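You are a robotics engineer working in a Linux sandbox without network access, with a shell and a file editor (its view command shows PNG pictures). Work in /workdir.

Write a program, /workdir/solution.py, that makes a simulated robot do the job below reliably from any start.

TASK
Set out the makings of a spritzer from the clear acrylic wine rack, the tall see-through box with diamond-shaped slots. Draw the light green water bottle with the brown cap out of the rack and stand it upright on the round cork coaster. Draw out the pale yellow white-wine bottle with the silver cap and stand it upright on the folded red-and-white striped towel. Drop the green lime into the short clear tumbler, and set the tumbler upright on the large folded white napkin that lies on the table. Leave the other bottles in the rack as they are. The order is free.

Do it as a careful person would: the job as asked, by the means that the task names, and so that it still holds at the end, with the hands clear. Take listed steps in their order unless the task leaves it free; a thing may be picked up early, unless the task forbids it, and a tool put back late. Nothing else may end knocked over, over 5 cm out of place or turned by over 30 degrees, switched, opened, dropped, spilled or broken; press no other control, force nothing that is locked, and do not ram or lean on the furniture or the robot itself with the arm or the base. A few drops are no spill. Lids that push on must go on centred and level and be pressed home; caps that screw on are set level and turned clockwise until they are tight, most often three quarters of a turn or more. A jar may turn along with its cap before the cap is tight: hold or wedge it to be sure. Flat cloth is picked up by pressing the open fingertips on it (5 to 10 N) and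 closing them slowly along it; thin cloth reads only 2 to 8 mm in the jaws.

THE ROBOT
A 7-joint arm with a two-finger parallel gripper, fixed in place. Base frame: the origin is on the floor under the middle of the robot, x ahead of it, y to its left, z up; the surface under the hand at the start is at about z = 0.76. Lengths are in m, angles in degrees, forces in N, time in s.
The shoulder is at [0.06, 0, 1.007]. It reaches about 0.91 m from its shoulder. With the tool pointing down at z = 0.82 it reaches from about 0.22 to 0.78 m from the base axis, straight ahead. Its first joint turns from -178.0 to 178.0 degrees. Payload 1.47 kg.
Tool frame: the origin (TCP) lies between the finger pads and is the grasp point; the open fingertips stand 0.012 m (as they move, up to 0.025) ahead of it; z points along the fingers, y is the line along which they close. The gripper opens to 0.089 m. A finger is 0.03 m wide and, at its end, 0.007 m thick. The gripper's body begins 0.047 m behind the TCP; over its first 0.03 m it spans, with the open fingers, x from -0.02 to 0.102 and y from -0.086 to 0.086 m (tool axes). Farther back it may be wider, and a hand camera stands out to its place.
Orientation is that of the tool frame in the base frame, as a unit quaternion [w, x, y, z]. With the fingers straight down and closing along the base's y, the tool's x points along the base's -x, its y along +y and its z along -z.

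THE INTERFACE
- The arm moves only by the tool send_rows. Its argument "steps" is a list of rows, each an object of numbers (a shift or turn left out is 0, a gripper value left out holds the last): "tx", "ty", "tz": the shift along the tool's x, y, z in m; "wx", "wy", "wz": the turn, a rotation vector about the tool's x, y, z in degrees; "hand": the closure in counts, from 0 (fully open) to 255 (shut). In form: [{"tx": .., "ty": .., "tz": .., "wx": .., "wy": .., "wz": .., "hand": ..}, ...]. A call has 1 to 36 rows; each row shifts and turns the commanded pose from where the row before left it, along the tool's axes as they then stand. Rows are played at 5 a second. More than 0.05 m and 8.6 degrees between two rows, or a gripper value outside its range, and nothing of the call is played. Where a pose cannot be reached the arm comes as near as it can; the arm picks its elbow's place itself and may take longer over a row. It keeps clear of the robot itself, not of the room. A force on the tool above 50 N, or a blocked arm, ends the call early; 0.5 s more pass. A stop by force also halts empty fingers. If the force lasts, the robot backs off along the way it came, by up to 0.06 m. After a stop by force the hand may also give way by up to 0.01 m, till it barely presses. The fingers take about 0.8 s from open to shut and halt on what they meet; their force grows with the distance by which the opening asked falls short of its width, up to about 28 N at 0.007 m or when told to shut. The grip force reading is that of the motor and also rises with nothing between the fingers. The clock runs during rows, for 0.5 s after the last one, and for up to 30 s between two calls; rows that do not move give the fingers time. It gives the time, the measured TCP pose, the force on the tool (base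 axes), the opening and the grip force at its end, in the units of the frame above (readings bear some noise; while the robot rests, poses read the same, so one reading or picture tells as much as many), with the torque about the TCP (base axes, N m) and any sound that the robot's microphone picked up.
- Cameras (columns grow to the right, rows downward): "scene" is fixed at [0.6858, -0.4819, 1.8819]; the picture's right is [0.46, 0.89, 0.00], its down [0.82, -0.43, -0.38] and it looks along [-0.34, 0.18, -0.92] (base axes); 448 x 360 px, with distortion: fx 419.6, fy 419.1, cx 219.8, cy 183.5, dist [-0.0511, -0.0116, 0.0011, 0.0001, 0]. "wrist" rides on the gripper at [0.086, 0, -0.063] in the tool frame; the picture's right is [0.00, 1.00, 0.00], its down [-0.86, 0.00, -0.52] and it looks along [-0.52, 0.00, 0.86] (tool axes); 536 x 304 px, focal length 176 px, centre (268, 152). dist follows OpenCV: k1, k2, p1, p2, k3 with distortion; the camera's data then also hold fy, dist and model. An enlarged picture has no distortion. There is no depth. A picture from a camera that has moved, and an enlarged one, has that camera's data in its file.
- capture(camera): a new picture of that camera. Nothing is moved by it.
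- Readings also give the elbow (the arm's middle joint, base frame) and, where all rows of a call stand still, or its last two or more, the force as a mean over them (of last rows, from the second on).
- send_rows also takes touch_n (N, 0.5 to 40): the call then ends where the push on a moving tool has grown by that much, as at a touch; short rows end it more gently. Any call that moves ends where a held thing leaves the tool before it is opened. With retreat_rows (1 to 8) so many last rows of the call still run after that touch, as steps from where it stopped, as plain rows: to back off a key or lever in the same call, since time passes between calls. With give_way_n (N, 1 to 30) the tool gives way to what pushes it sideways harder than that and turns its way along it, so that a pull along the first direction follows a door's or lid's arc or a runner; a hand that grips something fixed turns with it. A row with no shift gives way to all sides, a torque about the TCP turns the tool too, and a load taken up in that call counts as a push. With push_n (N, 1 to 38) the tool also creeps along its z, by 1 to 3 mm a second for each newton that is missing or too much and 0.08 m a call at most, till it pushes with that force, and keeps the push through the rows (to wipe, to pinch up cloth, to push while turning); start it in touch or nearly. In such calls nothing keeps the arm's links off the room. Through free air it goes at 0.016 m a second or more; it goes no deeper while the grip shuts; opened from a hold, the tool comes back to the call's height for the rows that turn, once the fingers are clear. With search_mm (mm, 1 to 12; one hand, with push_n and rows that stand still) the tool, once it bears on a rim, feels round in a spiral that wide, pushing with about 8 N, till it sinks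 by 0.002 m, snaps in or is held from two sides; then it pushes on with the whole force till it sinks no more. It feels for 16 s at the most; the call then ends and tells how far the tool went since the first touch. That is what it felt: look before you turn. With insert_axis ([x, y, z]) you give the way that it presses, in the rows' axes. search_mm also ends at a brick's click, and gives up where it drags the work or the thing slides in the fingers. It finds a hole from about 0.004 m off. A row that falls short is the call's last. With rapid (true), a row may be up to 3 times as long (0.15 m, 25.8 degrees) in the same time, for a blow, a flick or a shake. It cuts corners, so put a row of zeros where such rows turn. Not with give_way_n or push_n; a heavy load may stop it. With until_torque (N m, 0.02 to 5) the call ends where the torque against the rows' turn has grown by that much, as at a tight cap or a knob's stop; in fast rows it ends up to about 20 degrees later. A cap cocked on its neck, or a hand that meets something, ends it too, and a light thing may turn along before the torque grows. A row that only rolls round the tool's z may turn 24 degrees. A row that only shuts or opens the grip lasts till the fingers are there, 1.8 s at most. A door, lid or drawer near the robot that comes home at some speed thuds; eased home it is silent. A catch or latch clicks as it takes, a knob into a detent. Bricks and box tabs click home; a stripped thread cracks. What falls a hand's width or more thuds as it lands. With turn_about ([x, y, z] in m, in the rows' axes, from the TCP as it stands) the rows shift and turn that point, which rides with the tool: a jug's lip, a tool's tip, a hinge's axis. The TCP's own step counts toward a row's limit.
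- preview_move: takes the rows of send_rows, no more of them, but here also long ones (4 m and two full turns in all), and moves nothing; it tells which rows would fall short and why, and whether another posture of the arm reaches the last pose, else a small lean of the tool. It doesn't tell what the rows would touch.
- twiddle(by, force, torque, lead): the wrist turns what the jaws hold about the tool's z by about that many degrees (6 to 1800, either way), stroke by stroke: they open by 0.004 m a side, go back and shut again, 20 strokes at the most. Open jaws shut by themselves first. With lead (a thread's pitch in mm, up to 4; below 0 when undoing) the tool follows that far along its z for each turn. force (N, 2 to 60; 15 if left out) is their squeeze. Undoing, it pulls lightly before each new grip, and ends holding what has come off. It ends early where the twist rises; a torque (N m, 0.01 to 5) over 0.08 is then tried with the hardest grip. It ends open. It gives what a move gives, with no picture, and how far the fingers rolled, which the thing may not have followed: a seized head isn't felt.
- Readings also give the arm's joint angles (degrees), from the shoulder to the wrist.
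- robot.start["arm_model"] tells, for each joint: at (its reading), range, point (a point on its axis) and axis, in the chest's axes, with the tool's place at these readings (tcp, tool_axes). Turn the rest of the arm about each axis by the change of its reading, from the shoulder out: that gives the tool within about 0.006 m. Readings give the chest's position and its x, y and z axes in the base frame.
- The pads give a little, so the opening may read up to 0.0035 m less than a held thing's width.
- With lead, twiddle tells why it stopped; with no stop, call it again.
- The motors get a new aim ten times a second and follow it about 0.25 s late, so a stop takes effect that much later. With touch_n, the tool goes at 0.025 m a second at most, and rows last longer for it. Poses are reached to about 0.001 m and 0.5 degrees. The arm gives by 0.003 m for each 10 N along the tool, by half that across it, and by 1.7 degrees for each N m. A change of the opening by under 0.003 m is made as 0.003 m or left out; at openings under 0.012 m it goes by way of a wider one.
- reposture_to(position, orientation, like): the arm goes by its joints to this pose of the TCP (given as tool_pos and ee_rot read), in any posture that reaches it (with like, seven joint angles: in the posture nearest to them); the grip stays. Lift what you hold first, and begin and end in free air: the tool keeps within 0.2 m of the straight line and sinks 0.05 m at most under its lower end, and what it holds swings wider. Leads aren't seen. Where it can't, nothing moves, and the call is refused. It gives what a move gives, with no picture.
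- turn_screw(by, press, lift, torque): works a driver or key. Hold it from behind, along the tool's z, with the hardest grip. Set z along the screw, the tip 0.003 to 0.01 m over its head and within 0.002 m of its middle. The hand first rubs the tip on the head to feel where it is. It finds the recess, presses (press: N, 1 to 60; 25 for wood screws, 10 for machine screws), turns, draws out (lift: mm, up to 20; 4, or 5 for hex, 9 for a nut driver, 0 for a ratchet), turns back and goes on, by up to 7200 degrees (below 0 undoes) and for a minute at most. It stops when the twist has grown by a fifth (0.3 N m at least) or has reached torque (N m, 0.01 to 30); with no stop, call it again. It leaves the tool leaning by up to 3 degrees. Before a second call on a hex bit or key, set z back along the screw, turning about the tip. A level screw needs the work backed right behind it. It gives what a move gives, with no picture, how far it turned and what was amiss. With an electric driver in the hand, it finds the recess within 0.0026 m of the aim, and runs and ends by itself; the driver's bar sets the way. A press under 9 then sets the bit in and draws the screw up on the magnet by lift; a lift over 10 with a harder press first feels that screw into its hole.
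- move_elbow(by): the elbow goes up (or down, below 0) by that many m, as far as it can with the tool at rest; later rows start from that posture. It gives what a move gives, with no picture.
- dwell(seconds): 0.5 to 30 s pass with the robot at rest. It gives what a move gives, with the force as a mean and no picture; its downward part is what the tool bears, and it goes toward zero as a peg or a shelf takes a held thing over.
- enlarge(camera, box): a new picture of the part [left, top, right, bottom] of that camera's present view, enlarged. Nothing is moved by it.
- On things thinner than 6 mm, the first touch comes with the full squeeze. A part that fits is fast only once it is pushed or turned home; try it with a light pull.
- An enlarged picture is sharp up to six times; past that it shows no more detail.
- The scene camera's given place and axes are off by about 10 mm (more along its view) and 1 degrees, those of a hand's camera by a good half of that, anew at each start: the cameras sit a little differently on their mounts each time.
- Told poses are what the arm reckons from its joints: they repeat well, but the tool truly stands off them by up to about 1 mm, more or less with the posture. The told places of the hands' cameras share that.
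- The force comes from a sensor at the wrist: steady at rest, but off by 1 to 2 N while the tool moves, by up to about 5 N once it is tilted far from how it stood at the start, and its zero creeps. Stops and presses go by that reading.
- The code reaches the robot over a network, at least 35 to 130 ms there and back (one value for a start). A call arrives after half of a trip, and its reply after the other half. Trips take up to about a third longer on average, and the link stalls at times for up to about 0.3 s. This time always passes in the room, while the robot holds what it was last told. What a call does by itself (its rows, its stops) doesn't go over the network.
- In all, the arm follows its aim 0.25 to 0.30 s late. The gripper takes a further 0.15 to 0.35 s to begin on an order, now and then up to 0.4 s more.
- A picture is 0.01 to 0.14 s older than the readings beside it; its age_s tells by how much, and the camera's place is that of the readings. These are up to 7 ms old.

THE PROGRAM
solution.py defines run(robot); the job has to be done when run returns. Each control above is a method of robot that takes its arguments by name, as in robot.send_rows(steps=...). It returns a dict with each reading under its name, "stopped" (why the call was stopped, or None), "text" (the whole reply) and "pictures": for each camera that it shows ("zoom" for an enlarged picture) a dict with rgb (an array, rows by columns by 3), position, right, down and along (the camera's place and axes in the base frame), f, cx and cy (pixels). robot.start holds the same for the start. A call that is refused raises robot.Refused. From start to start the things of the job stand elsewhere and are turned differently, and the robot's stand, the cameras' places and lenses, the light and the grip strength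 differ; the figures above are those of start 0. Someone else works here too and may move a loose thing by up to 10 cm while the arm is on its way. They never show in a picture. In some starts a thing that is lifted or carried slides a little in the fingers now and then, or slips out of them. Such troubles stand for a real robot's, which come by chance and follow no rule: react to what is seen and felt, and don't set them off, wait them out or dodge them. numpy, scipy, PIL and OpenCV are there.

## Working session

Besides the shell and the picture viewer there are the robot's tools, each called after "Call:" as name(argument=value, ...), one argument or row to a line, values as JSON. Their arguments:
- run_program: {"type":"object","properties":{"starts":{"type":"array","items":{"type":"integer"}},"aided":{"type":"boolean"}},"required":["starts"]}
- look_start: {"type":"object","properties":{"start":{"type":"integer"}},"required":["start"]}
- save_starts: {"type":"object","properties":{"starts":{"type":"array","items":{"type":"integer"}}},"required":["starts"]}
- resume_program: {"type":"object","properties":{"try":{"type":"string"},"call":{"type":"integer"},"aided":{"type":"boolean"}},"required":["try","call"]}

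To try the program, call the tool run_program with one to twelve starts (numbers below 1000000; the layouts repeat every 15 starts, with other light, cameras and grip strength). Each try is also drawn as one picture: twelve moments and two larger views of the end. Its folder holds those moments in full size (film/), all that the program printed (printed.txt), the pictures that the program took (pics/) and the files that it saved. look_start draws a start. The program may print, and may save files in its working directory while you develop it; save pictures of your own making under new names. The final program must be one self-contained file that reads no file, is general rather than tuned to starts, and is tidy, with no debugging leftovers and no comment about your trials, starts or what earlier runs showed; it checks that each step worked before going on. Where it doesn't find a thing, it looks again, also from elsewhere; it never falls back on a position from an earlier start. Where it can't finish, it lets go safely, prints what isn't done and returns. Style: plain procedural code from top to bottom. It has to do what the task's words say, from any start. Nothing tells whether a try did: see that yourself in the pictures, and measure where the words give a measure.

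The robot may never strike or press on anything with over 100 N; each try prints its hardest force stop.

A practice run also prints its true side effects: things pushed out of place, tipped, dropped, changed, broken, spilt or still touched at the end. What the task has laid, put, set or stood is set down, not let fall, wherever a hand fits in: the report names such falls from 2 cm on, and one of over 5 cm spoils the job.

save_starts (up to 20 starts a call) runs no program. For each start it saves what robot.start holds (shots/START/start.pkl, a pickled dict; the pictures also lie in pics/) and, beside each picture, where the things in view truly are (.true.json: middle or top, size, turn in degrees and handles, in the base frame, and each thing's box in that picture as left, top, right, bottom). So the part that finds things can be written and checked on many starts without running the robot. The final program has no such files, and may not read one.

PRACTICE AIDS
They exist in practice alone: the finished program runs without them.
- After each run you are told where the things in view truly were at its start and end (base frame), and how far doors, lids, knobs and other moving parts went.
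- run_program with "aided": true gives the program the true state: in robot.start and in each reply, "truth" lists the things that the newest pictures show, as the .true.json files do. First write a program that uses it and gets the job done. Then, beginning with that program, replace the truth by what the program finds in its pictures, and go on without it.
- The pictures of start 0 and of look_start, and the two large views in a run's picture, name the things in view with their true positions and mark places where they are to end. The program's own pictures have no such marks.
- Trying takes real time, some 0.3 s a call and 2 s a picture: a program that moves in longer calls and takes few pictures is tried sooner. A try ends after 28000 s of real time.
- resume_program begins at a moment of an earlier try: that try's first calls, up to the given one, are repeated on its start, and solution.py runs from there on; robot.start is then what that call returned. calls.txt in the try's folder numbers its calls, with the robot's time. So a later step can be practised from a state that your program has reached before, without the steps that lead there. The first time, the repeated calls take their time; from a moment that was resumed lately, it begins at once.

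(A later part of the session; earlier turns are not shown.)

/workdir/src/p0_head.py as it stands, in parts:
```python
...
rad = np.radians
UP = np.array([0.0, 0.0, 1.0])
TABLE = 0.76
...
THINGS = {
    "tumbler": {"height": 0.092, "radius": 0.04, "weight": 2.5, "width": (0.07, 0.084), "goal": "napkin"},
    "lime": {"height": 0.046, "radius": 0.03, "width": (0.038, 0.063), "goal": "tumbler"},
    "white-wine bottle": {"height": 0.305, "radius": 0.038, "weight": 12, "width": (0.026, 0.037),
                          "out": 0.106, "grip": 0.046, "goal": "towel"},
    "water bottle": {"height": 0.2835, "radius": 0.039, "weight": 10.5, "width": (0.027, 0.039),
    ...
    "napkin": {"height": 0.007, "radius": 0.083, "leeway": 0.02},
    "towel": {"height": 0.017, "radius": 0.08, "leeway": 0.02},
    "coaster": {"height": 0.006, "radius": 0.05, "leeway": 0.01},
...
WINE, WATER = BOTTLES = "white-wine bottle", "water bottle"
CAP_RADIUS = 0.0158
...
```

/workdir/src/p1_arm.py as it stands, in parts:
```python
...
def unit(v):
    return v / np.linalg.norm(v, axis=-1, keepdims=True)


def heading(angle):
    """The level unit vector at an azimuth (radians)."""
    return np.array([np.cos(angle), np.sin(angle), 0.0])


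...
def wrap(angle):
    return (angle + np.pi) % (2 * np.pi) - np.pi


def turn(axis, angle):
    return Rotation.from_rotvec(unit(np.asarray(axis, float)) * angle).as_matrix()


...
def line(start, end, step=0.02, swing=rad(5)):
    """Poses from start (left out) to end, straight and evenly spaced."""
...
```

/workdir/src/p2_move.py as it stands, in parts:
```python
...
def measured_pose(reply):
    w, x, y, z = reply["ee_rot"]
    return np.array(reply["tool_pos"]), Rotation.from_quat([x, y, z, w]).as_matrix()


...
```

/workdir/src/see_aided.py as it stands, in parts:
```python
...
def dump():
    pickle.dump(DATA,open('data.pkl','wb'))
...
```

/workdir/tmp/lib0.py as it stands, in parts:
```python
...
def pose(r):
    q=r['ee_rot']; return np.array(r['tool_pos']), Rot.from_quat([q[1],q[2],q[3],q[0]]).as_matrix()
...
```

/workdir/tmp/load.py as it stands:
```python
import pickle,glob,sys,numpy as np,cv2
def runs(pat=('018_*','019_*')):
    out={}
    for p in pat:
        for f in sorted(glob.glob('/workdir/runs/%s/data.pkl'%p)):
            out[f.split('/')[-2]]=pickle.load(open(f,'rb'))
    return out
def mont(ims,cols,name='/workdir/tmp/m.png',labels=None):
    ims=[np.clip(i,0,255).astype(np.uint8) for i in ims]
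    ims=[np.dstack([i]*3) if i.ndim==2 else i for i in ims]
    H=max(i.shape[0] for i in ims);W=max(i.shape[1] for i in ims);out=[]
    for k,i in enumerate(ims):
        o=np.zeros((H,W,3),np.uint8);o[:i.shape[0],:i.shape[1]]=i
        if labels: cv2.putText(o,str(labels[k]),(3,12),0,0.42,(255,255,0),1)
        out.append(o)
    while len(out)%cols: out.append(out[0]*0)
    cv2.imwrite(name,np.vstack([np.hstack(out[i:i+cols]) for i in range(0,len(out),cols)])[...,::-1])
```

View /workdir/tmp/m.png

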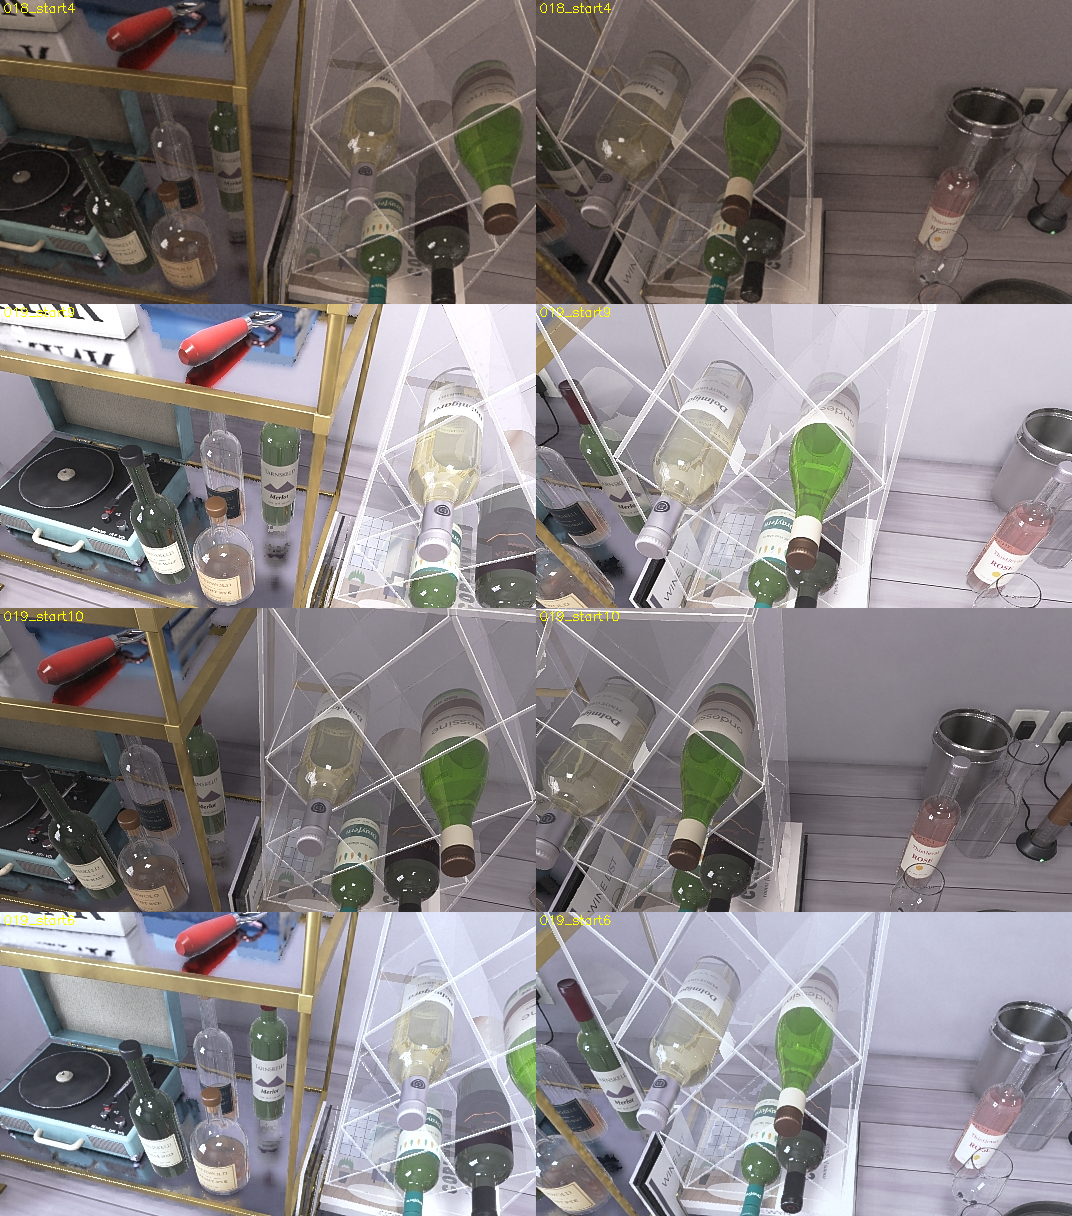

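View /workdir/tmp/m2.png

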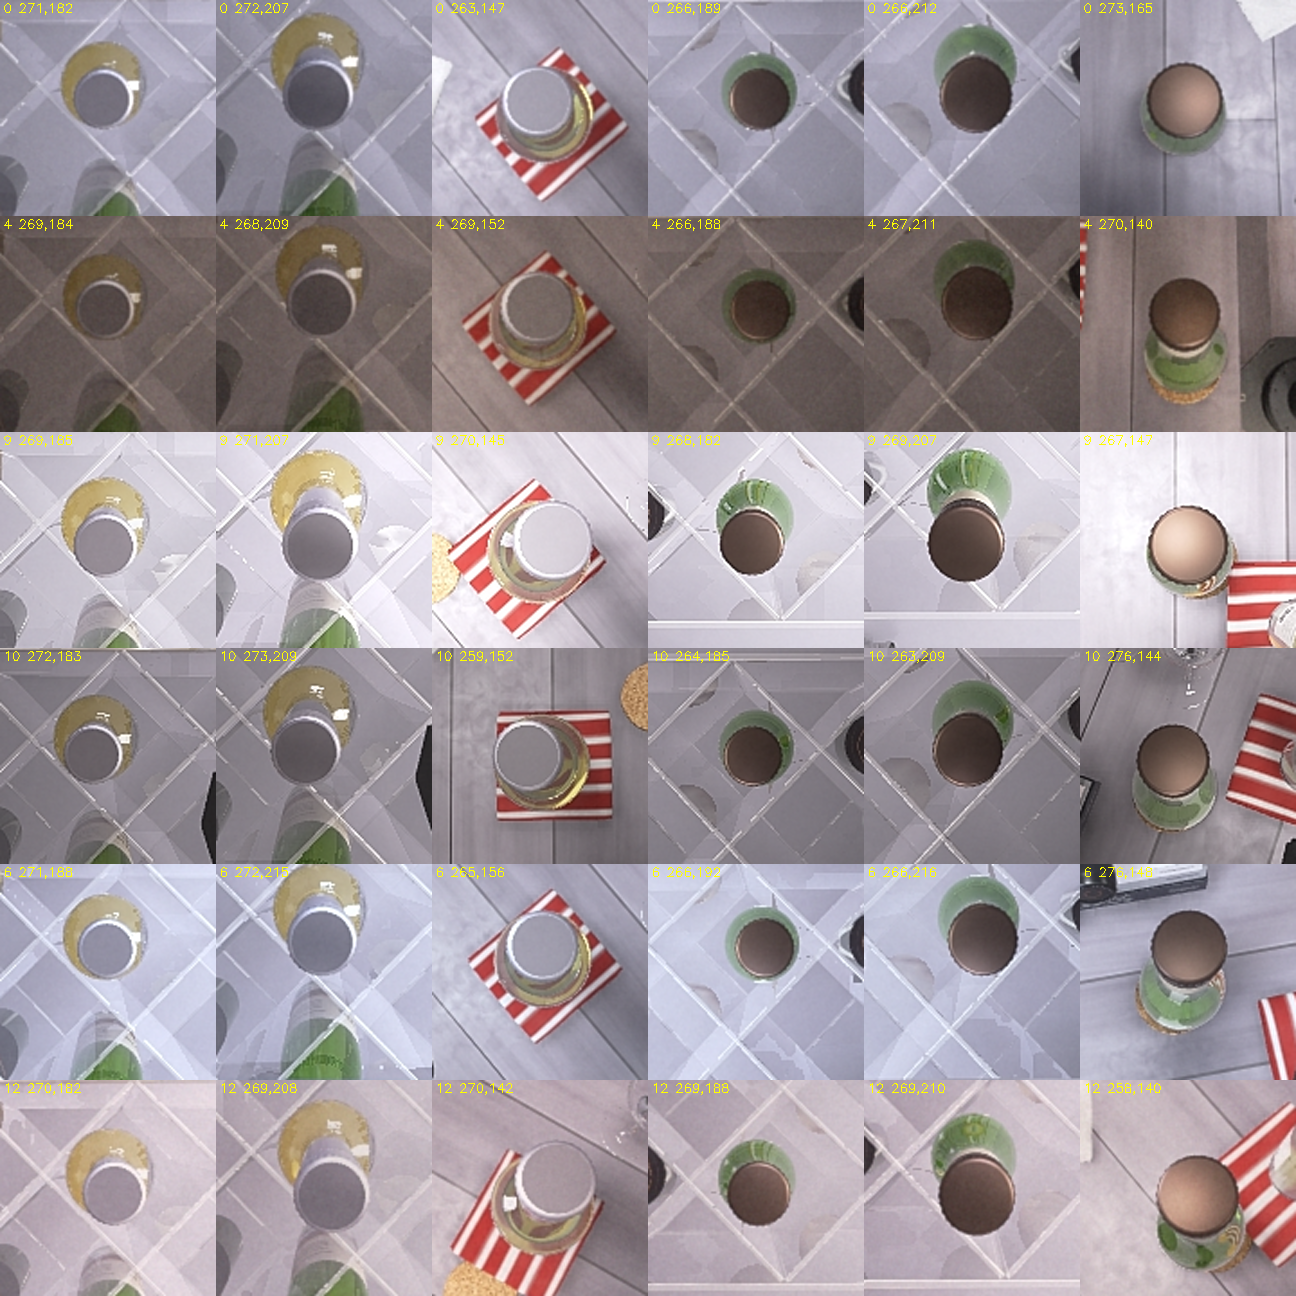

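```bash
cd /workdir; cat > src/p3_see.py <<'E'


# ---------------------------------------------------------------- pictures

def ramp(value, low, high):
    return np.clip((value - low) / (high - low), 0, 1)


def as_view(job, picture):
    """A picture of the hand camera with its corrected place, and with the tool's pose at the time."""
    position, axes = measured_pose(job["reply"])
    return {"rgb": picture["rgb"].astype(np.float32), "tool": (position, axes), "f": picture["f"],
            "centre": np.array([picture["cx"], picture["cy"]]),
            "eye": np.array(picture["position"]) + axes @ job["mount"],
            "axes": np.column_stack([picture["right"], picture["down"], picture["along"]])}


def project(view, points):
    local = (points - view["eye"]) @ view["axes"]
    return local[..., :2] / np.maximum(local[..., 2:], 1e-3) * view["f"] + view["centre"]


def rays(view, pixels):
    local = (pixels - view["centre"]) / view["f"]
    return unit(np.concatenate([local, np.ones_like(local[..., :1])], -1) @ view["axes"].T)


def fingertip_pixels(views):
    """The tips of the open fingers, which stay dark in all pictures while the room moves past."""
    grey = cv2.GaussianBlur(np.max([view["rgb"][..., 1] for view in views], 0), (0, 0), 0.7)
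    fine = cv2.resize(grey, None, fx=4, fy=4, interpolation=cv2.INTER_CUBIC)
    tips = []
    for column, row in ((172, 240), (364, 240)):
        around = grey[row - 70:row + 10, column - 30:column + 30]
        labels = ndimage.label(fine < 0.55 * np.percentile(around, 5) + 0.45 * np.percentile(around, 70))[0]
        finger = np.bincount(labels[4 * row - 40:4 * row + 40, 4 * column - 40:4 * column + 40].ravel())[1:].argmax()
        rows, columns = np.nonzero(labels == finger + 1)
        top = rows < rows.min() + 16
        tips.append([columns[top].mean(), rows[top].mean()])
    return (np.array(tips) - 1.5) / 4
E
cat > tmp/env.py <<'E'
import sys,os
sys.path.insert(0,'/workdir/tmp')
from load import *
_src=''.join(open('/workdir/src/'+f).read() for f in ('p0_head.py','p1_arm.py','p2_move.py','p3_see.py','p4_plan.py'))
open('/tmp/_all.py','w').write(_src)
exec(compile(_src,'/tmp/_all.py','exec'))
np.set_printoptions(precision=2,suppress=True,linewidth=200)
def log(*a): pass
def trace(*a): pass
TN={'tumbler':'tumbler','lime':'lime',WINE:'white wine bottle',WATER:'mineral water bottle','napkin':'folded napkin','towel':'folded tea towel','coaster':'coaster'}
def setpose(job,d):
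    x,y,z,w=Rotation.from_matrix(d['pose'][1]).as_quat()
    job['reply']={'tool_pos':d['pose'][0],'ee_rot':[w,x,y,z],'gripper_width':d['w']};job['pose']=d['pose'];job['held']=d['held']
def truth(d,name):
    t=d['truth'][TN[name]];c=np.array(t['centre'])
    if name in BOTTLES:
        l=0.1535 if name==WINE else 0.144
        if t['tilt']>45:
            into=heading(rad(t['yaw']-90)); return {'at':c-into*l-UP*0.001,'along':into}
        return {'at':c+UP*l,'along':-UP}
    return {'at':np.r_[c[:2],t['foot_top_z'][0] if name=='tumbler' else TABLE],'angle':rad(t['yaw'])}
E
cd tmp; cat > tips.py <<'E'
from env import *
R=runs();A=[]
for k,D in R.items():
    job={'mount':np.zeros(3)};V=[]
    for d in D[:7]:
        if d['tag']!='rackzoom': setpose(job,d);V.append(as_view(job,d['pic']))
    t=fingertip_pixels(V);v=V[0]
    r=rays(v,t)@v['tool'][1];eye=(v['eye']-v['tool'][0])@v['tool'][1]
    print(k,t.ravel(),eye*1000);A.append(t.ravel())
A=np.array(A);print(A.mean(0),A.std(0))
r=rays(v,A.mean(0).reshape(2,2))@v['tool'][1]
for z in (0.008,0.012,0.016): print((eye+r*((z-eye[2])/r[:,2:]))*1000)
E
python3 tips.py
```

```text
018_start0 [184.17 186.29 348.08 186.45] [ 85.37  -0.46 -62.74]
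018_start2 [180.24 194.52 345.71 193.78] [ 86.1    0.39 -62.82]
018_start3 [172.53 198.77 354.12 200.53] [ 86.03   0.32 -62.33]
018_start4 [185.07 181.98 347.08 181.23] [ 86.14   0.23 -61.63]
018_start5 [172.06 184.51 361.08 185.02] [ 88.38   0.21 -60.56]
019_start10 [179.01 191.78 337.97 191.45] [ 85.91  -0.32 -61.9 ]
019_start11 [178.24 191.48 342.13 190.22] [ 85.83   0.19 -61.88]
019_start12 [184.37 200.44 362.97 199.69] [ 85.82   0.24 -62.41]
019_start13 [186.71 192.29 342.65 193.23] [ 86.11  -0.41 -62.23]
019_start14 [175.35 195.18 363.92 194.16] [ 85.62  -0.19 -61.93]
019_start16 [176.61 202.94 352.13 203.21] [ 85.82  -0.04 -62.62]
019_start6 [190.11 181.03 349.56 180.01] [ 89.14  -0.38 -60.17]
019_start7 [179.38 188.22 369.46 187.94] [ 87.35  -0.24 -61.05]
019_start8 [187.96 190.32 344.92 189.21] [ 85.64  -0.24 -62.51]
019_start9 [178.73 198.94 355.66 199.22] [ 86.18   0.4  -62.6 ]
[180.7  191.91 351.83 191.69] [5.31 6.47 8.88 6.76]
[[ 17.96 -47.3    8.  ]
 [ 18.3   45.73   8.  ]]
[[ 14.1  -50.01  12.  ]
 [ 14.46  48.3   12.  ]]
[[ 10.23 -52.71  16.  ]
 [ 10.61  50.87  16.  ]]
```

```bash
cd /workdir/tmp; cat > rng.py <<'E'
from env import *
R=runs();A={n:[] for n in TN}
for k,D in R.items():
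    d=D[6];S={n:truth(d,n) for n in TN};into=S[WINE]['along']
    o=sum(S[b]['at']+into*THINGS[b]['out'] for b in BOTTLES)/2;M=np.column_stack([into,np.cross(UP,into),UP])
    for n in TN: A[n].append(np.r_[(S[n]['at']-o)@M,np.hypot(*S[n]['at'][:2])])
    print(k,'base in rack frame',(-o@M)[:2],end='; ')
print()
np.set_printoptions(precision=4)
for n in TN: print(n,np.min(A[n],0),np.max(A[n],0))
for n,t in D[-1]['truth'].items():
    if n not in TN.values(): print(n,((np.array(t['centre'])-o)@M).round(3),t['size'])
E
python3 rng.py
```

```text
018_start0 base in rack frame [-0.85 -0.05]; 018_start2 base in rack frame [-0.8  0. ]; 018_start3 base in rack frame [-0.85 -0.05]; 018_start4 base in rack frame [-0.9 -0.1]; 018_start5 base in rack frame [-0.8   0.05]; 019_start10 base in rack frame [-0.85 -0.15]; 019_start11 base in rack frame [-0.8   0.05]; 019_start12 base in rack frame [-0.8   0.05]; 019_start13 base in rack frame [-0.85 -0.05]; 019_start14 base in rack frame [-0.8 -0.1]; 019_start16 base in rack frame [-0.9  0. ]; 019_start6 base in rack frame [-0.9 -0.1]; 019_start7 base in rack frame [-0.9  -0.05]; 019_start8 base in rack frame [-0.9  0. ]; 019_start9 base in rack frame [-0.85 -0.1 ]; 
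tumbler [-0.5175  0.1295 -0.367   0.3872] [-0.1519  0.4434 -0.367   0.7627]
lime [-0.3973  0.1195 -0.367   0.5161] [-0.1272  0.3815 -0.367   0.7956]
white-wine bottle [-0.106   0.076   0.      0.6947] [-0.1053  0.0767  0.      0.8129]
water bottle [-0.0987 -0.0767  0.      0.702 ] [-0.098 -0.076  0.     0.806]
napkin [-0.4754 -0.1393 -0.367   0.3438] [-0.2273  0.1177 -0.367   0.6616]
towel [-0.2707 -0.3005 -0.367   0.5676] [-0.2693 -0.2995 -0.367   0.6993]
coaster [-0.4846 -0.292  -0.367   0.4186] [-0.1232  0.0813 -0.367   0.7976]
screw cap [-0.398 -0.213 -0.087] [0.033, 0.032, 0.019]
foil capsule [-0.081 -0.076 -0.148] [0.033, 0.033, 0.056]
wine glass [-0.09  -0.357 -0.265] [0.081, 0.079, 0.205]
bottle opener [-0.     0.328  0.12 ] [0.14, 0.041, 0.023]
marble board [ 0.101 -0.02   0.185] [0.25, 0.17, 0.015]
record brush [-0.21   0.403 -0.356] [0.1, 0.03, 0.022]
whisky bottle [-0.016  0.368 -0.216] [0.11, 0.11, 0.198]
booklet [ 0.016  0.181 -0.272] [0.182, 0.005, 0.182]Traceback (most recent call last):
  File "/workdir/tmp/rng.py", line 12, in <module>
    if n not in TN.values(): print(n,((np.array(t['centre'])-o)@M).round(3),t['size'])
                                                                            ~^^^^^^^^
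KeyError: 'size'
```

```bash
cd /workdir; cat > src/p3_see.py <<'E'


# ---------------------------------------------------------------- pictures

def ramp(value, low, high):
    return np.clip((value - low) / (high - low), 0, 1)


def blur(image, width):
    return cv2.GaussianBlur(image, (0, 0), width)


def disc(size):
    return cv2.getStructuringElement(cv2.MORPH_ELLIPSE, (size, size))


def as_view(job, picture):
    """A picture of the hand camera, with the camera's corrected place."""
    axes = np.column_stack([picture["right"], picture["down"], picture["along"]])
    return {"rgb": picture["rgb"].astype(np.float32), "eye": picture["position"] + axes @ job["mount"],
            "axes": axes, "f": picture["f"], "centre": np.array([picture["cx"], picture["cy"]])}


def project(view, points):
    local = (points - view["eye"]) @ view["axes"]
    return local[..., :2] / np.maximum(local[..., 2:], 1e-3) * view["f"] + view["centre"]


def rays(view, pixels):
    local = (pixels - view["centre"]) / view["f"]
    return unit(np.concatenate([local, np.ones_like(local[..., :1])], -1) @ view["axes"].T)


def fingertip_pixels(views):
    """The tips of the open fingers, which stay dark in all pictures while the room moves past."""
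    grey = blur(np.max([view["rgb"][..., 1] for view in views], 0), 0.7)
    fine = cv2.resize(grey, None, fx=4, fy=4, interpolation=cv2.INTER_CUBIC)
    tips = []
    for column, row in ((172, 240), (364, 240)):
        around = grey[row - 70:row + 10, column - 30:column + 30]
        labels = ndimage.label(fine < 0.55 * np.percentile(around, 5) + 0.45 * np.percentile(around, 70))[0]
        finger = np.bincount(labels[4 * row - 40:4 * row + 40, 4 * column - 40:4 * column + 40].ravel())[1:].argmax()
        rows, columns = np.nonzero(labels == finger + 1)
        top = rows < rows.min() + 16
        tips.append([columns[top].mean(), rows[top].mean()])
    return (np.array(tips) - 1.5) / 4


def calibrate(job, pictures):
    """Learn the table's colour, and from the fingertips how far the camera sits off its told place."""
    job["mount"] = np.zeros(3)
    views = [as_view(job, picture) for picture in pictures]
    job["table colour"] = np.median([view["rgb"][60:180] for view in views[:3]], axis=(0, 1, 2))
    seen = (fingertip_pixels(views) - views[0]["centre"]) / views[0]["f"]
    job["mount"] = least_squares(lambda off: ((FINGERTIPS - off)[:, :2] / (FINGERTIPS - off)[:, 2:] - seen).ravel(),
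                                 np.zeros(3)).x


def read(job, picture):
    """A view with its tones (redness, blueness, lightness; 0 for the table) and its unhidden part."""
    view = as_view(job, picture)
    red, green, blue = np.log((view["rgb"] + 4) / (job["table colour"] + 4)).astype(np.float32).transpose(2, 0, 1)
    view["tone"] = np.dstack([red - green, blue - green, green])
    hidden = cv2.morphologyEx(np.uint8(np.maximum(red, green) < -0.6), cv2.MORPH_OPEN, disc(5))
    hidden = cv2.dilate(hidden, disc(7)).astype(bool)
    hidden[-20:] = True
    sight = rays(view, np.dstack(np.meshgrid(np.arange(red.shape[1]), np.arange(red.shape[0]))))
    for name in set(BOTTLES) & set(job["seen"]):
        top, along = job["seen"][name]["at"], job["seen"][name]["along"]
        if name == job["held"]:
            top, along = job["pose"][0] + UP * 0.04, -UP
        for depth in np.linspace(0.01, THINGS[name]["height"] - 0.015, 14):
            ball = top + along * depth - view["eye"]
            radius = np.interp(depth, (0.05, 0.13), (0.021, 0.044))
            hidden |= sight @ ball > np.sqrt(max(ball @ ball - radius ** 2, 0))
    view["clear"] = np.float32(~hidden)
    return view


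def square_grid(centre, axes, half, step):
    """Points (rows, columns, 3) round a centre, with the columns along the first of the axes."""
    ticks = np.arange(-round(half / step), round(half / step) + 1) * step
    return centre + ticks[None, :, None] * axes[:, 0] + ticks[:, None, None] * axes[:, 1]


def sample(view, points):
    """The three tones at the points, and whether the points are in sight."""
    pixels = np.clip(project(view, points), -9, 9999).astype(np.float32)
    tone = cv2.remap(view["tone"], pixels, None, cv2.INTER_LINEAR, borderMode=cv2.BORDER_REPLICATE)
    return tone.transpose(2, 0, 1), cv2.remap(view["clear"], pixels, None, cv2.INTER_LINEAR)


def slope(image):
    """The gradient as a complex number."""
    return (cv2.Sobel(image, -1, 1, 0) + 1j * cv2.Sobel(image, -1, 0, 1)) / 8


def saturated(field, level):
    return field / np.sqrt(np.abs(field) ** 2 + level ** 2)


def correlate(field, points, weights):
    """For each place, the weighted mean of a field at the points (complex, in pixels) round it."""
    size = int(np.abs(points).max()) + 2
    kernel = np.zeros((2 * size + 1, 2 * size + 1), complex)
    left, top = np.floor(points.real).astype(int), np.floor(points.imag).astype(int)
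    for column, row in ((left, top), (left + 1, top), (left, top + 1), (left + 1, top + 1)):
        share = (1 - np.abs(points.real - column)) * (1 - np.abs(points.imag - row))
        np.add.at(kernel, (size + row, size + column), share * weights / len(points))
    parts = [(field.real, kernel.real)] + [(field.imag, kernel.imag)] * np.iscomplexobj(field)
    return sum(cv2.filter2D(np.float32(a), -1, np.float32(b), borderType=cv2.BORDER_CONSTANT) for a, b in parts)


def summit(scores):
    """The highest of the scores and its index on each axis, refined to a fraction."""
    index = np.array(np.unravel_index(scores.argmax(), scores.shape))
    padded, fine = np.pad(scores, 1, mode="edge"), index.astype(float)
    for axis, step in enumerate(np.eye(scores.ndim, dtype=int)):
        before, best, after = (padded[tuple(index + 1 + side * step)] for side in (-1, 0, 1))
        fine[axis] += 0.5 * (after - before) / max(2 * best - before - after, 1e-9)
    return scores.max(), fine


def point_at(grid, row, column):
    return grid[0, 0] + row * (grid[1, 0] - grid[0, 0]) + column * (grid[0, 1] - grid[0, 0])


# ---------------------------------------------------------------- finding things

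def outline_field(name, tone):
    """Evidence of a thing's outline in a top view: along the outward normal for an edge, and at
    twice the normal's angle for the tumbler's rim, which is a thin dark line."""
    red, blue, light = tone
    if name == "tumbler":
        ridge = cv2.morphologyEx(blur(light, 0.5), cv2.MORPH_BLACKHAT, disc(5))
        first = slope(blur(ridge, 0.8))
        bend = slope(np.float32(first.real)) + 1j * slope(np.float32(first.imag))
        plain = cv2.erode(np.uint8((red < 0.3) & (blue > -0.2)), disc(3))
        return -saturated(bend, 0.008) * ramp(ridge, 0.01, 0.04) * plain
    if name == "towel":
        inside = cv2.morphologyEx(ramp(red, 0.15, 0.6), cv2.MORPH_CLOSE, disc(11))
    elif name == "coaster":
        inside = ramp(-blue, 0.04, 0.3) * ramp(red, -0.15, -0.05) * ramp(-blue, 0.75, 0.55)
    else:
        inside = light / 0.4
    return -saturated(slope(blur(inside, 1.2)), 0.08)


def outline(name, angle):
    """Points of a thing's outline in m and their outward normals, both as complex numbers."""
    radius = THINGS[name]["radius"]
    if name in ("towel", "napkin"):
        normals = np.repeat(np.exp(1j * (angle + np.arange(4) * np.pi / 2)), 80)
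        return radius * normals * (1 + 1j * np.tile(np.linspace(-0.92, 0.92, 80), 4)), normals
    normals = np.exp(1j * np.linspace(0, 2 * np.pi, 240, endpoint=False))
    return (radius - 0.001 if name == "tumbler" else radius) * normals, normals


def on_table(job, points):
    """Whether the points lie over the free part of the table, in front of the rack."""
    into, left = np.moveaxis(((points - job["rack"][0]) @ job["rack"][1])[..., :2], -1, 0)
    return (-0.6 < into) & (into < -0.05) & (-0.45 < left) & (left < 0.6)


def find_outline(job, name, views, centre, reach):
    """Where a flat thing or the tumbler fits the views best, within reach of the centre."""
    step, height = 0.002, THINGS[name]["height"] * UP
    grid = square_grid(centre + height, np.eye(3), reach + 1.5 * THINGS[name]["radius"], step)
    field = sight = 0
    for view in views:
        tone, clear = sample(view, grid)
        field, sight = field + outline_field(name, tone) * clear, sight + clear
    field, sight = field / np.maximum(sight, 1), np.minimum(sight, 1)
    angles = rad(np.arange(0, 90, 3.0) if name in ("towel", "napkin") else [0.0])
    scores = []
    for angle in angles:
        points, normals = outline(name, angle)
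        fit = correlate(field, points / step, normals ** (2 if name == "tumbler" else 1))
        scores.append(fit / (0.25 + 0.75 * correlate(sight, points / step, 1)))
    allowed = on_table(job, grid) & (np.linalg.norm(grid - centre - height, axis=-1) < reach)
    scores = np.array(scores) * allowed
    score, (turned, row, column) = summit(scores)
    DBG.update(scores=scores.max(0), grid=grid, field=field, sight=sight)
    return score, {"at": point_at(grid, row, column) - height, "angle": rad(3 * turned)}
E
cat >> src/p0_head.py <<'E'
FINGERTIPS = np.array([(-0.0492, 0.0230, 0.1015), (0.0492, 0.0230, 0.1015)])
DBG = {}
E
cd tmp; cat >> env.py <<'E'
def start_job(D,rack=True):
    job={'seen':{},'held':None}
    calibrate(job,[d['pic'] for d in D[:7] if d['tag']!='rackzoom'])
    if rack: set_truth(job,D[6]);S=job['seen'];into=S[WINE]['along'];job['rack']=(sum(S[b]['at']+into*THINGS[b]['out'] for b in BOTTLES)/2,np.column_stack([into,np.cross(UP,into),UP]))
    return job
def set_truth(job,d):
    job['seen']={n:truth(d,n) for n in TN if TN[n] in d['truth']}
def second(at,r=0.03):
    s=DBG['scores'];g=DBG['grid'];return s[np.linalg.norm((g-at)[...,:2],axis=-1)>r].max()
E
cat > t_survey.py <<'E'
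from env import *
import time
R=runs()
for k,D in R.items():
    job=start_job(D);setpose(job,D[2]);V=[read(job,d['pic']) for d in D[:3]]
    c=job['rack'][0]-job['rack'][1][:,0]*0.3;c[2]=TABLE
    s=f"{k[4:]:8s}";t0=time.time()
    for n in ('tumbler','napkin','towel','coaster'):
        sc,f=find_outline(job,n,V,c,0.6);T=truth(D[2],n)
        s+=f" | {n[:3]} {sc:.2f}/{second(T['at']):.2f} {((f['at']-T['at'])@job['rack'][1]*1000)[:2].round(0)}"
    print(s,job['mount']*1000,'%.1f'%(time.time()-t0))
E
python3 t_survey.py
```

```text
start0   | tum 0.75/0.26 [ 1. -3.] | nap 0.84/0.44 [2. 1.] | tow 0.56/0.35 [1. 7.] | coa 0.93/0.22 [ 1. -0.] [ 1.12  2.36 -4.1 ] 4.2
start2   | tum 0.84/0.27 [7. 0.] | nap 0.82/0.40 [8. 1.] | tow 0.49/0.38 [ 7. 19.] | coa 0.89/0.16 [ 5. -0.] [ 2.99 -2.06 -3.11] 4.1
start3   | tum 0.59/0.30 [ 4. -4.] | nap 0.80/0.38 [ 2. -0.] | tow 0.47/0.33 [-2. 23.] | coa 0.92/0.23 [-1. -0.] [ 2.53 -2.82  6.18] 4.4
start4   | tum 0.68/0.33 [-1. -4.] | nap 0.85/0.40 [-3. -2.] | tow 0.60/0.35 [-1.  7.] | coa 0.92/0.20 [ 1. -1.] [ 1.17  5.02 -5.34] 4.4
start5   | tum 0.53/0.22 [ 7. -6.] | nap 0.66/0.43 [ 8. -0.] | tow 0.45/0.40 [ 5. 18.] | coa 0.88/0.20 [4. 0.] [0.74 5.94 9.93] 4.4
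start10  | tum 0.77/0.22 [-3. -3.] | nap 0.87/0.42 [-2. -0.] | tow 0.69/0.34 [-4.  7.] | coa 0.93/0.25 [-6.  1.] [ 5.89 -1.52 -7.38] 4.3
start11  | tum 0.90/0.21 [1. 3.] | nap 0.83/0.40 [-0.  5.] | tow 0.52/0.43 [ 2. 25.] | coa 0.91/0.18 [3. 7.] [ 4.69 -0.32 -4.11] 4.4
start12  | tum 0.84/0.25 [ 1. -0.] | nap 0.77/0.45 [3. 1.] | tow 0.61/0.39 [2. 8.] | coa 0.71/0.21 [2. 4.] [-3.12 -3.48  4.58] 4.3
start13  | tum 0.61/0.26 [2. 7.] | nap 0.82/0.42 [-0.  8.] | tow 0.44/0.40 [-3. 27.] | coa 0.78/0.26 [-3.  8.] [ 2.09 -2.72 -9.5 ] 4.0
start14  | tum 0.84/0.26 [1. 2.] | nap 0.85/0.41 [2. 5.] | tow 0.54/0.44 [-0. 12.] | coa 0.92/0.21 [2. 5.] [-0.85  0.73  9.71] 4.0
start16  | tum 0.60/0.25 [ 3. -0.] | nap 0.64/0.43 [ 5. -0.] | tow 0.56/0.37 [2. 6.] | coa 0.90/0.23 [6. 1.] [ 2.04 -5.63  2.89] 4.3
start6   | tum 0.62/0.22 [ 4. -1.] | nap 0.71/0.43 [4. 1.] | tow 0.53/0.44 [ 1. 13.] | coa 0.88/0.20 [1. 4.] [-1.13  5.4  -7.05] 4.5
start7   | tum 0.67/0.22 [-4. -8.] | nap 0.86/0.44 [-3. -2.] | tow 0.62/0.27 [-3.  4.] | coa 0.89/0.40 [-3. -0.] [-3.32  4.32 10.44] 4.4
start8   | tum 0.82/0.28 [-2.  1.] | nap 0.76/0.41 [1. 5.] | tow 0.52/0.47 [1. 9.] | coa 0.93/0.16 [-1.  7.] [ 0.98 -0.68 -8.78] 4.4
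start9   | tum 0.72/0.23 [3. 1.] | nap 0.51/0.40 [6. 4.] | tow 0.58/0.44 [ 2. 11.] | coa 0.79/0.21 [4. 6.] [ 0.45 -3.18  3.67] 4.2
```

```bash
cd /workdir/tmp; cat > v.py <<'E'
from env import *
R=runs();ims=[]
for k in ['018_start0','018_start2','019_start9','019_start12']:
    D=R[k];job=start_job(D);setpose(job,D[2]);v=read(job,D[0]['pic']);T=truth(D[2],'towel')
    M=job['rack'][1]
    g=square_grid(T['at']+UP*0.017,np.column_stack([-M[:,1],-M[:,0]]),0.15,0.001)
    im=cv2.remap(v['rgb'],project(v,g).astype(np.float32),None,cv2.INTER_LINEAR)
    cv2.rectangle(im,(70,70),(230,230),(0,255,0),1);ims.append(im)
print(D[2]['truth']['folded tea towel'])
mont(ims,4)
E
python3 v.py
```

```text
{'name': 'folded tea towel', 'centre': [0.126, -0.624, 0.772], 'size': [0.158, 0.164, 0.017], 'yaw': -135.0, 'tilt': 2, 'foot_top_z': [0.76, 0.783]}
```

View /workdir/tmp/m.png

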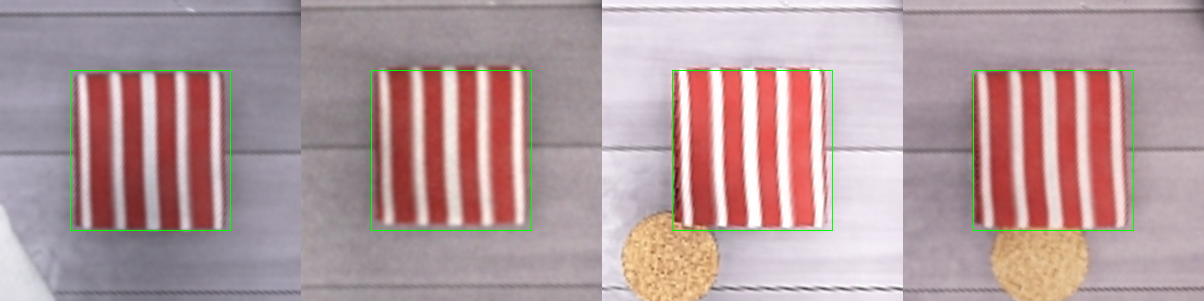

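```bash
cd /workdir; python3 - <<'E'
s=open('src/p3_see.py').read()
s=s.replace('''        inside = cv2.morphologyEx(ramp(red, 0.15, 0.6), cv2.MORPH_CLOSE, disc(11))
''','''        inside = 2 * blur(cv2.morphologyEx(ramp(red, 0.2, 0.6), cv2.MORPH_CLOSE, disc(13)), 3)
''')
s=s.replace('''    return {"rgb": picture["rgb"].astype(np.float32), "eye": picture["position"] + axes @ job["mount"],
            "axes": axes, "f": picture["f"], "centre": np.array([picture["cx"], picture["cy"]])}''',
'''    return {"rgb": picture["rgb"], "f": picture["f"], "centre": np.array([picture["cx"], picture["cy"]]),
            "eye": picture["position"] + axes @ job["mount"][:3],
            "axes": axes @ Rotation.from_rotvec(job["mount"][3:]).as_matrix()}''')
s=s.replace('np.max([view["rgb"][..., 1] for view in views], 0), 0.7','np.float32(np.max([view["rgb"][..., 1] for view in views], 0)), 0.7')
s=s.replace('np.log((view["rgb"] + 4)','np.log((view["rgb"] + 4.0)')
s=s.replace('''    job["mount"] = np.zeros(3)
''','''    job["mount"] = np.zeros(6)
''').replace('''    job["mount"] = least_squares(''','''    job["mount"][:3] = least_squares(''')
s+='''

def find_lime(job, views, centre, reach):
    """The lime: a green patch whose outline fits an ellipsoid on the table, within reach of the centre."""
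    half_axes = np.array([0.0295, 0.024, 0.023])
    grid = square_grid(centre + UP * half_axes[2], np.eye(3), reach + 0.05, 0.003)
    green = sight = 0
    for view in views:
        tone, clear = sample(view, grid)
        green, sight = green + lime_green(tone) * clear, sight + clear
    green = np.float32(green / np.maximum(sight, 1))
    ring = np.exp(1j * np.linspace(0, 2 * np.pi, 60)) / 0.003
    scores = correlate(green, 0.015 * ring, 1) - 1.5 * correlate(green, 0.05 * ring, 1)
    allowed = on_table(job, grid) & (np.linalg.norm((grid - centre)[..., :2], axis=-1) < reach)
    score, index = summit(scores * allowed)
    DBG.update(scores=scores * allowed, grid=grid)
    middle = point_at(grid, *index)
    eyes, edges = [], []
    for view in views:
        column, row = np.round(project(view, middle)).astype(int)
        patch = np.uint8(blur(lime_green(view["tone"].transpose(2, 0, 1)), 0.7) > 0.5)
        for contour in cv2.findContours(patch, cv2.RETR_EXTERNAL, cv2.CHAIN_APPROX_NONE)[0]:
            if len(contour) > 12 and cv2.pointPolygonTest(contour, (int(column), int(row)), False) > 0:
                pixels = contour[:, 0] + 0.5 * unit(contour[:, 0] - contour[:, 0].mean(0))
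                edges.append(rays(view, pixels))
                eyes.append(np.tile(view["eye"], (len(pixels), 1)))
    if not edges:
        return 0, None

    def misfit(pose):
        scale = turn(UP, pose[2]) / half_axes
        offset = (np.vstack(eyes) - [pose[0], pose[1], middle[2]]) @ scale
        return np.linalg.norm(np.cross(offset, unit(np.vstack(edges) @ scale)), axis=1) - 1

    fit = min((least_squares(misfit, [*middle[:2], angle], loss="cauchy", f_scale=0.08, x_scale=[1, 1, 100])
               for angle in (0, 1, 2)), key=lambda fit: fit.cost)
    DBG.update(res=np.median(np.abs(fit.fun)))
    return score * ramp(np.median(np.abs(fit.fun)), 0.25, 0.12), {"at": np.r_[fit.x[:2], centre[2]], "angle": fit.x[2]}


def lime_green(tone):
    return ramp(-tone[1], 0.2, 0.6) * ramp(-tone[0], -0.06, 0.04)


def find_cap(job, name, view, top, along, reach):
    """The round top of a cap that faces the camera. Its size in the picture tells its distance."""
    across = unit(np.cross(along, view["axes"][:, 1]))
    axes, step = np.column_stack([across, np.cross(along, across)]), 0.0005
    normals = np.exp(1j * np.linspace(0, 2 * np.pi, 200, endpoint=False))
    grid = square_grid(top, axes, reach + 0.025, step)
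    red, blue, light = sample(view, grid)[0]
    field = sum(slope(blur(image, 1.2)) ** 2 for image in (2 * red, blue, light))
    field = saturated(field, 0.015 ** 2)
    distance = (top - view["eye"]) @ along
    sizes = np.linspace(0.88, 1.12, 13)
    scores = np.array([correlate(field, normals * CAP_RADIUS * size / step, normals ** 2) for size in sizes])
    scores *= np.linalg.norm(grid - top, axis=-1) < reach
    DBG.update(scores=scores.max(0), grid=grid, prof=scores.max((1, 2)), field=field)
    score, (size, row, column) = summit(scores)
    size = np.interp(size, range(13), sizes)
    return score, {"at": view["eye"] + (point_at(grid, row, column) - view["eye"]) / size, "along": along}
'''
open('src/p3_see.py','w').write(s)
s=open('src/p0_head.py').read()
s=s.replace('"height": 0.017, "radius": 0.08,','"height": 0.017, "radius": 0.073,')
open('src/p0_head.py','w').write(s)
E
cd tmp; cat > t_cal.py <<'E'
from env import *
R=runs();OBS={}
for k,D in R.items():
    job=start_job(D);obs=[];s=f"{k[4:]:8s}"
    pics=[d['pic'] for d in D[:7] if d['tag']!='rackzoom']
    tips=fingertip_pixels([as_view(job,p) for p in pics])
    for i,d in enumerate(D):
        if d['tag']=='rackzoom' or d['held']: continue
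        setpose(job,d);set_truth(job,D[max(i,6)]);v=read(job,d['pic'])
        names=('tumbler','napkin','coaster') if i<7 else ['tumbler'] if d['tag']=='again tumbler' else []
        for n in names:
            T=job['seen'][n];sc,f=find_outline(job,n,[v],T['at'],0.02);h=UP*THINGS[n]['height']
            if sc>0.62: obs.append((d['pic'],n,i,T['at']+h,project(v,f['at']+h)))
        if d['tag']=='again lime' and job['seen']['tumbler']['at'] is not None and np.linalg.norm(job['seen']['tumbler']['at']-job['seen']['lime']['at'])>0.05:
            T=job['seen']['lime'];sc,f=find_lime(job,[v],T['at'],0.12)
            s+=f" | lime {sc:.2f} {DBG['res']:.2f} {((f['at']-T['at'])*1000)[:2].round(1)} {np.degrees(wrap(2*(f['angle']-T['angle'])))/2:.0f}"
            obs.append((d['pic'],'lime',i,T['at']+UP*0.023,project(v,f['at']+UP*0.023)))
    OBS[k]=(tips,obs);print(s,len(obs))
pickle.dump(OBS,open('obs.pkl','wb'))
E
python3 t_cal.py; cat > t_cal2.py <<'E'
from env import *
OBS=pickle.load(open('obs.pkl','rb'));K=list(OBS)
def res(x,parts=False):
    F=np.array([[-x[0]+x[3],x[1],x[2]],[x[0]+x[3],x[1],x[2]]]);out=[];P={}
    for j,k in enumerate(K):
        m=x[4+6*j:10+6*j];job={'mount':m};tips,obs=OBS[k]
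        l=(F-m[:3])@Rotation.from_rotvec(m[3:]).as_matrix()
        out+=list(((l[:,:2]/l[:,2:]*175.9+[268,152])-tips).ravel()/0.4)
        P.setdefault('tips',[]).append(((l[:,:2]/l[:,2:]*175.9+[268,152])-tips).ravel())
        for pic,n,i,p,uv in obs:
            v=as_view(job,pic);e=project(v,p)-uv;out+=list(e/(0.4 if i<7 else 0.8));P.setdefault(n+('' if i<7 else ' close'),[]).append(e)
        out+=list(m[:3]/0.007)+list(m[3:]/0.012)
    return P if parts else np.array(out)
x=least_squares(res,np.r_[0.0492,0.023,0.1015,0,np.zeros(6*len(K))],loss='soft_l1',x_scale=0.01,max_nfev=25).x
print('F',x[:4]*1000)
M=x[4:].reshape(-1,6);print(np.c_[M[:,:3]*1000,np.degrees(M[:,3:])]);print(M.mean(0)*1000,M.std(0)*1000)
for n,e in res(x,True).items(): print(n,len(e),np.mean(e,0),np.std(e,0))
pickle.dump(dict(zip(K,M)),open('mounts.pkl','wb'))
E
python3 t_cal2.py
```

```text
start0   | lime 1.00 0.03 [1.2 0.2] -6 | lime 1.00 0.03 [ 1.2 -0.2] -6 17
start2   | lime 1.00 0.03 [ 0.1 -0.8] -4 | lime 0.99 0.03 [ 0.1 -0.4] -7 13Traceback (most recent call last):
  File "/workdir/tmp/t_cal.py", line 16, in <module>
    s+=f" | lime {sc:.2f} {DBG['res']:.2f} {((f['at']-T['at'])*1000)[:2].round(1)} {np.degrees(wrap(2*(f['angle']-T['angle'])))/2:.0f}"
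                                              ~^^^^^^
TypeError: 'NoneType' object is not subscriptable
Traceback (most recent call last):
  File "/workdir/tmp/t_cal2.py", line 2, in <module>
    OBS=pickle.load(open('obs.pkl','rb'));K=list(OBS)
                    ~~~~^^^^^^^^^^^^^^^^
FileNotFoundError: [Errno 2] No such file or directory: 'obs.pkl'
```

```bash
cd /workdir/tmp; sed -i "s/if d\['tag'\]=='again lime' and .*/if d['tag']=='again lime' and not D[i-1]['held']:/" t_cal.py; python3 t_cal.py; python3 t_cal2.py
```

```text
start0   | lime 1.00 0.03 [1.2 0.2] -6 | lime 1.00 0.03 [ 1.2 -0.2] -6 17
start2   | lime 1.00 0.03 [ 0.1 -0.8] -4 | lime 0.99 0.03 [ 0.1 -0.4] -7 13Traceback (most recent call last):
  File "/workdir/tmp/t_cal.py", line 16, in <module>
    s+=f" | lime {sc:.2f} {DBG['res']:.2f} {((f['at']-T['at'])*1000)[:2].round(1)} {np.degrees(wrap(2*(f['angle']-T['angle'])))/2:.0f}"
                                              ~^^^^^^
TypeError: 'NoneType' object is not subscriptable
Traceback (most recent call last):
  File "/workdir/tmp/t_cal2.py", line 2, in <module>
    OBS=pickle.load(open('obs.pkl','rb'));K=list(OBS)
                    ~~~~^^^^^^^^^^^^^^^^
FileNotFoundError: [Errno 2] No such file or directory: 'obs.pkl'
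```

```bash
cd /workdir/tmp; cat > v.py <<'E'
from env import *
R=runs();ims=[]
D=R['018_start3'];job=start_job(D)
for i,d in enumerate(D):
    if d['tag']=='again lime' and not D[i-1]['held']:
        setpose(job,d);set_truth(job,d);v=read(job,d['pic']);ims+= [v['rgb'],lime_green(v['tone'].transpose(2,0,1))*200+55*v['clear']]
        print(project(v,job['seen']['lime']['at']+UP*.023), find_lime(job,[v],job['seen']['lime']['at'],0.12),DBG['scores'].max())
mont(ims,2)
E
python3 v.py
```

```text
[266.08 133.07] (np.float64(0.94659024477005), {'at': array([ 0.68, -0.21,  0.76]), 'angle': np.float64(1.6485439317465798)}) 0.94659024
[265.01 153.5 ] (0, None) 0.70884037
```

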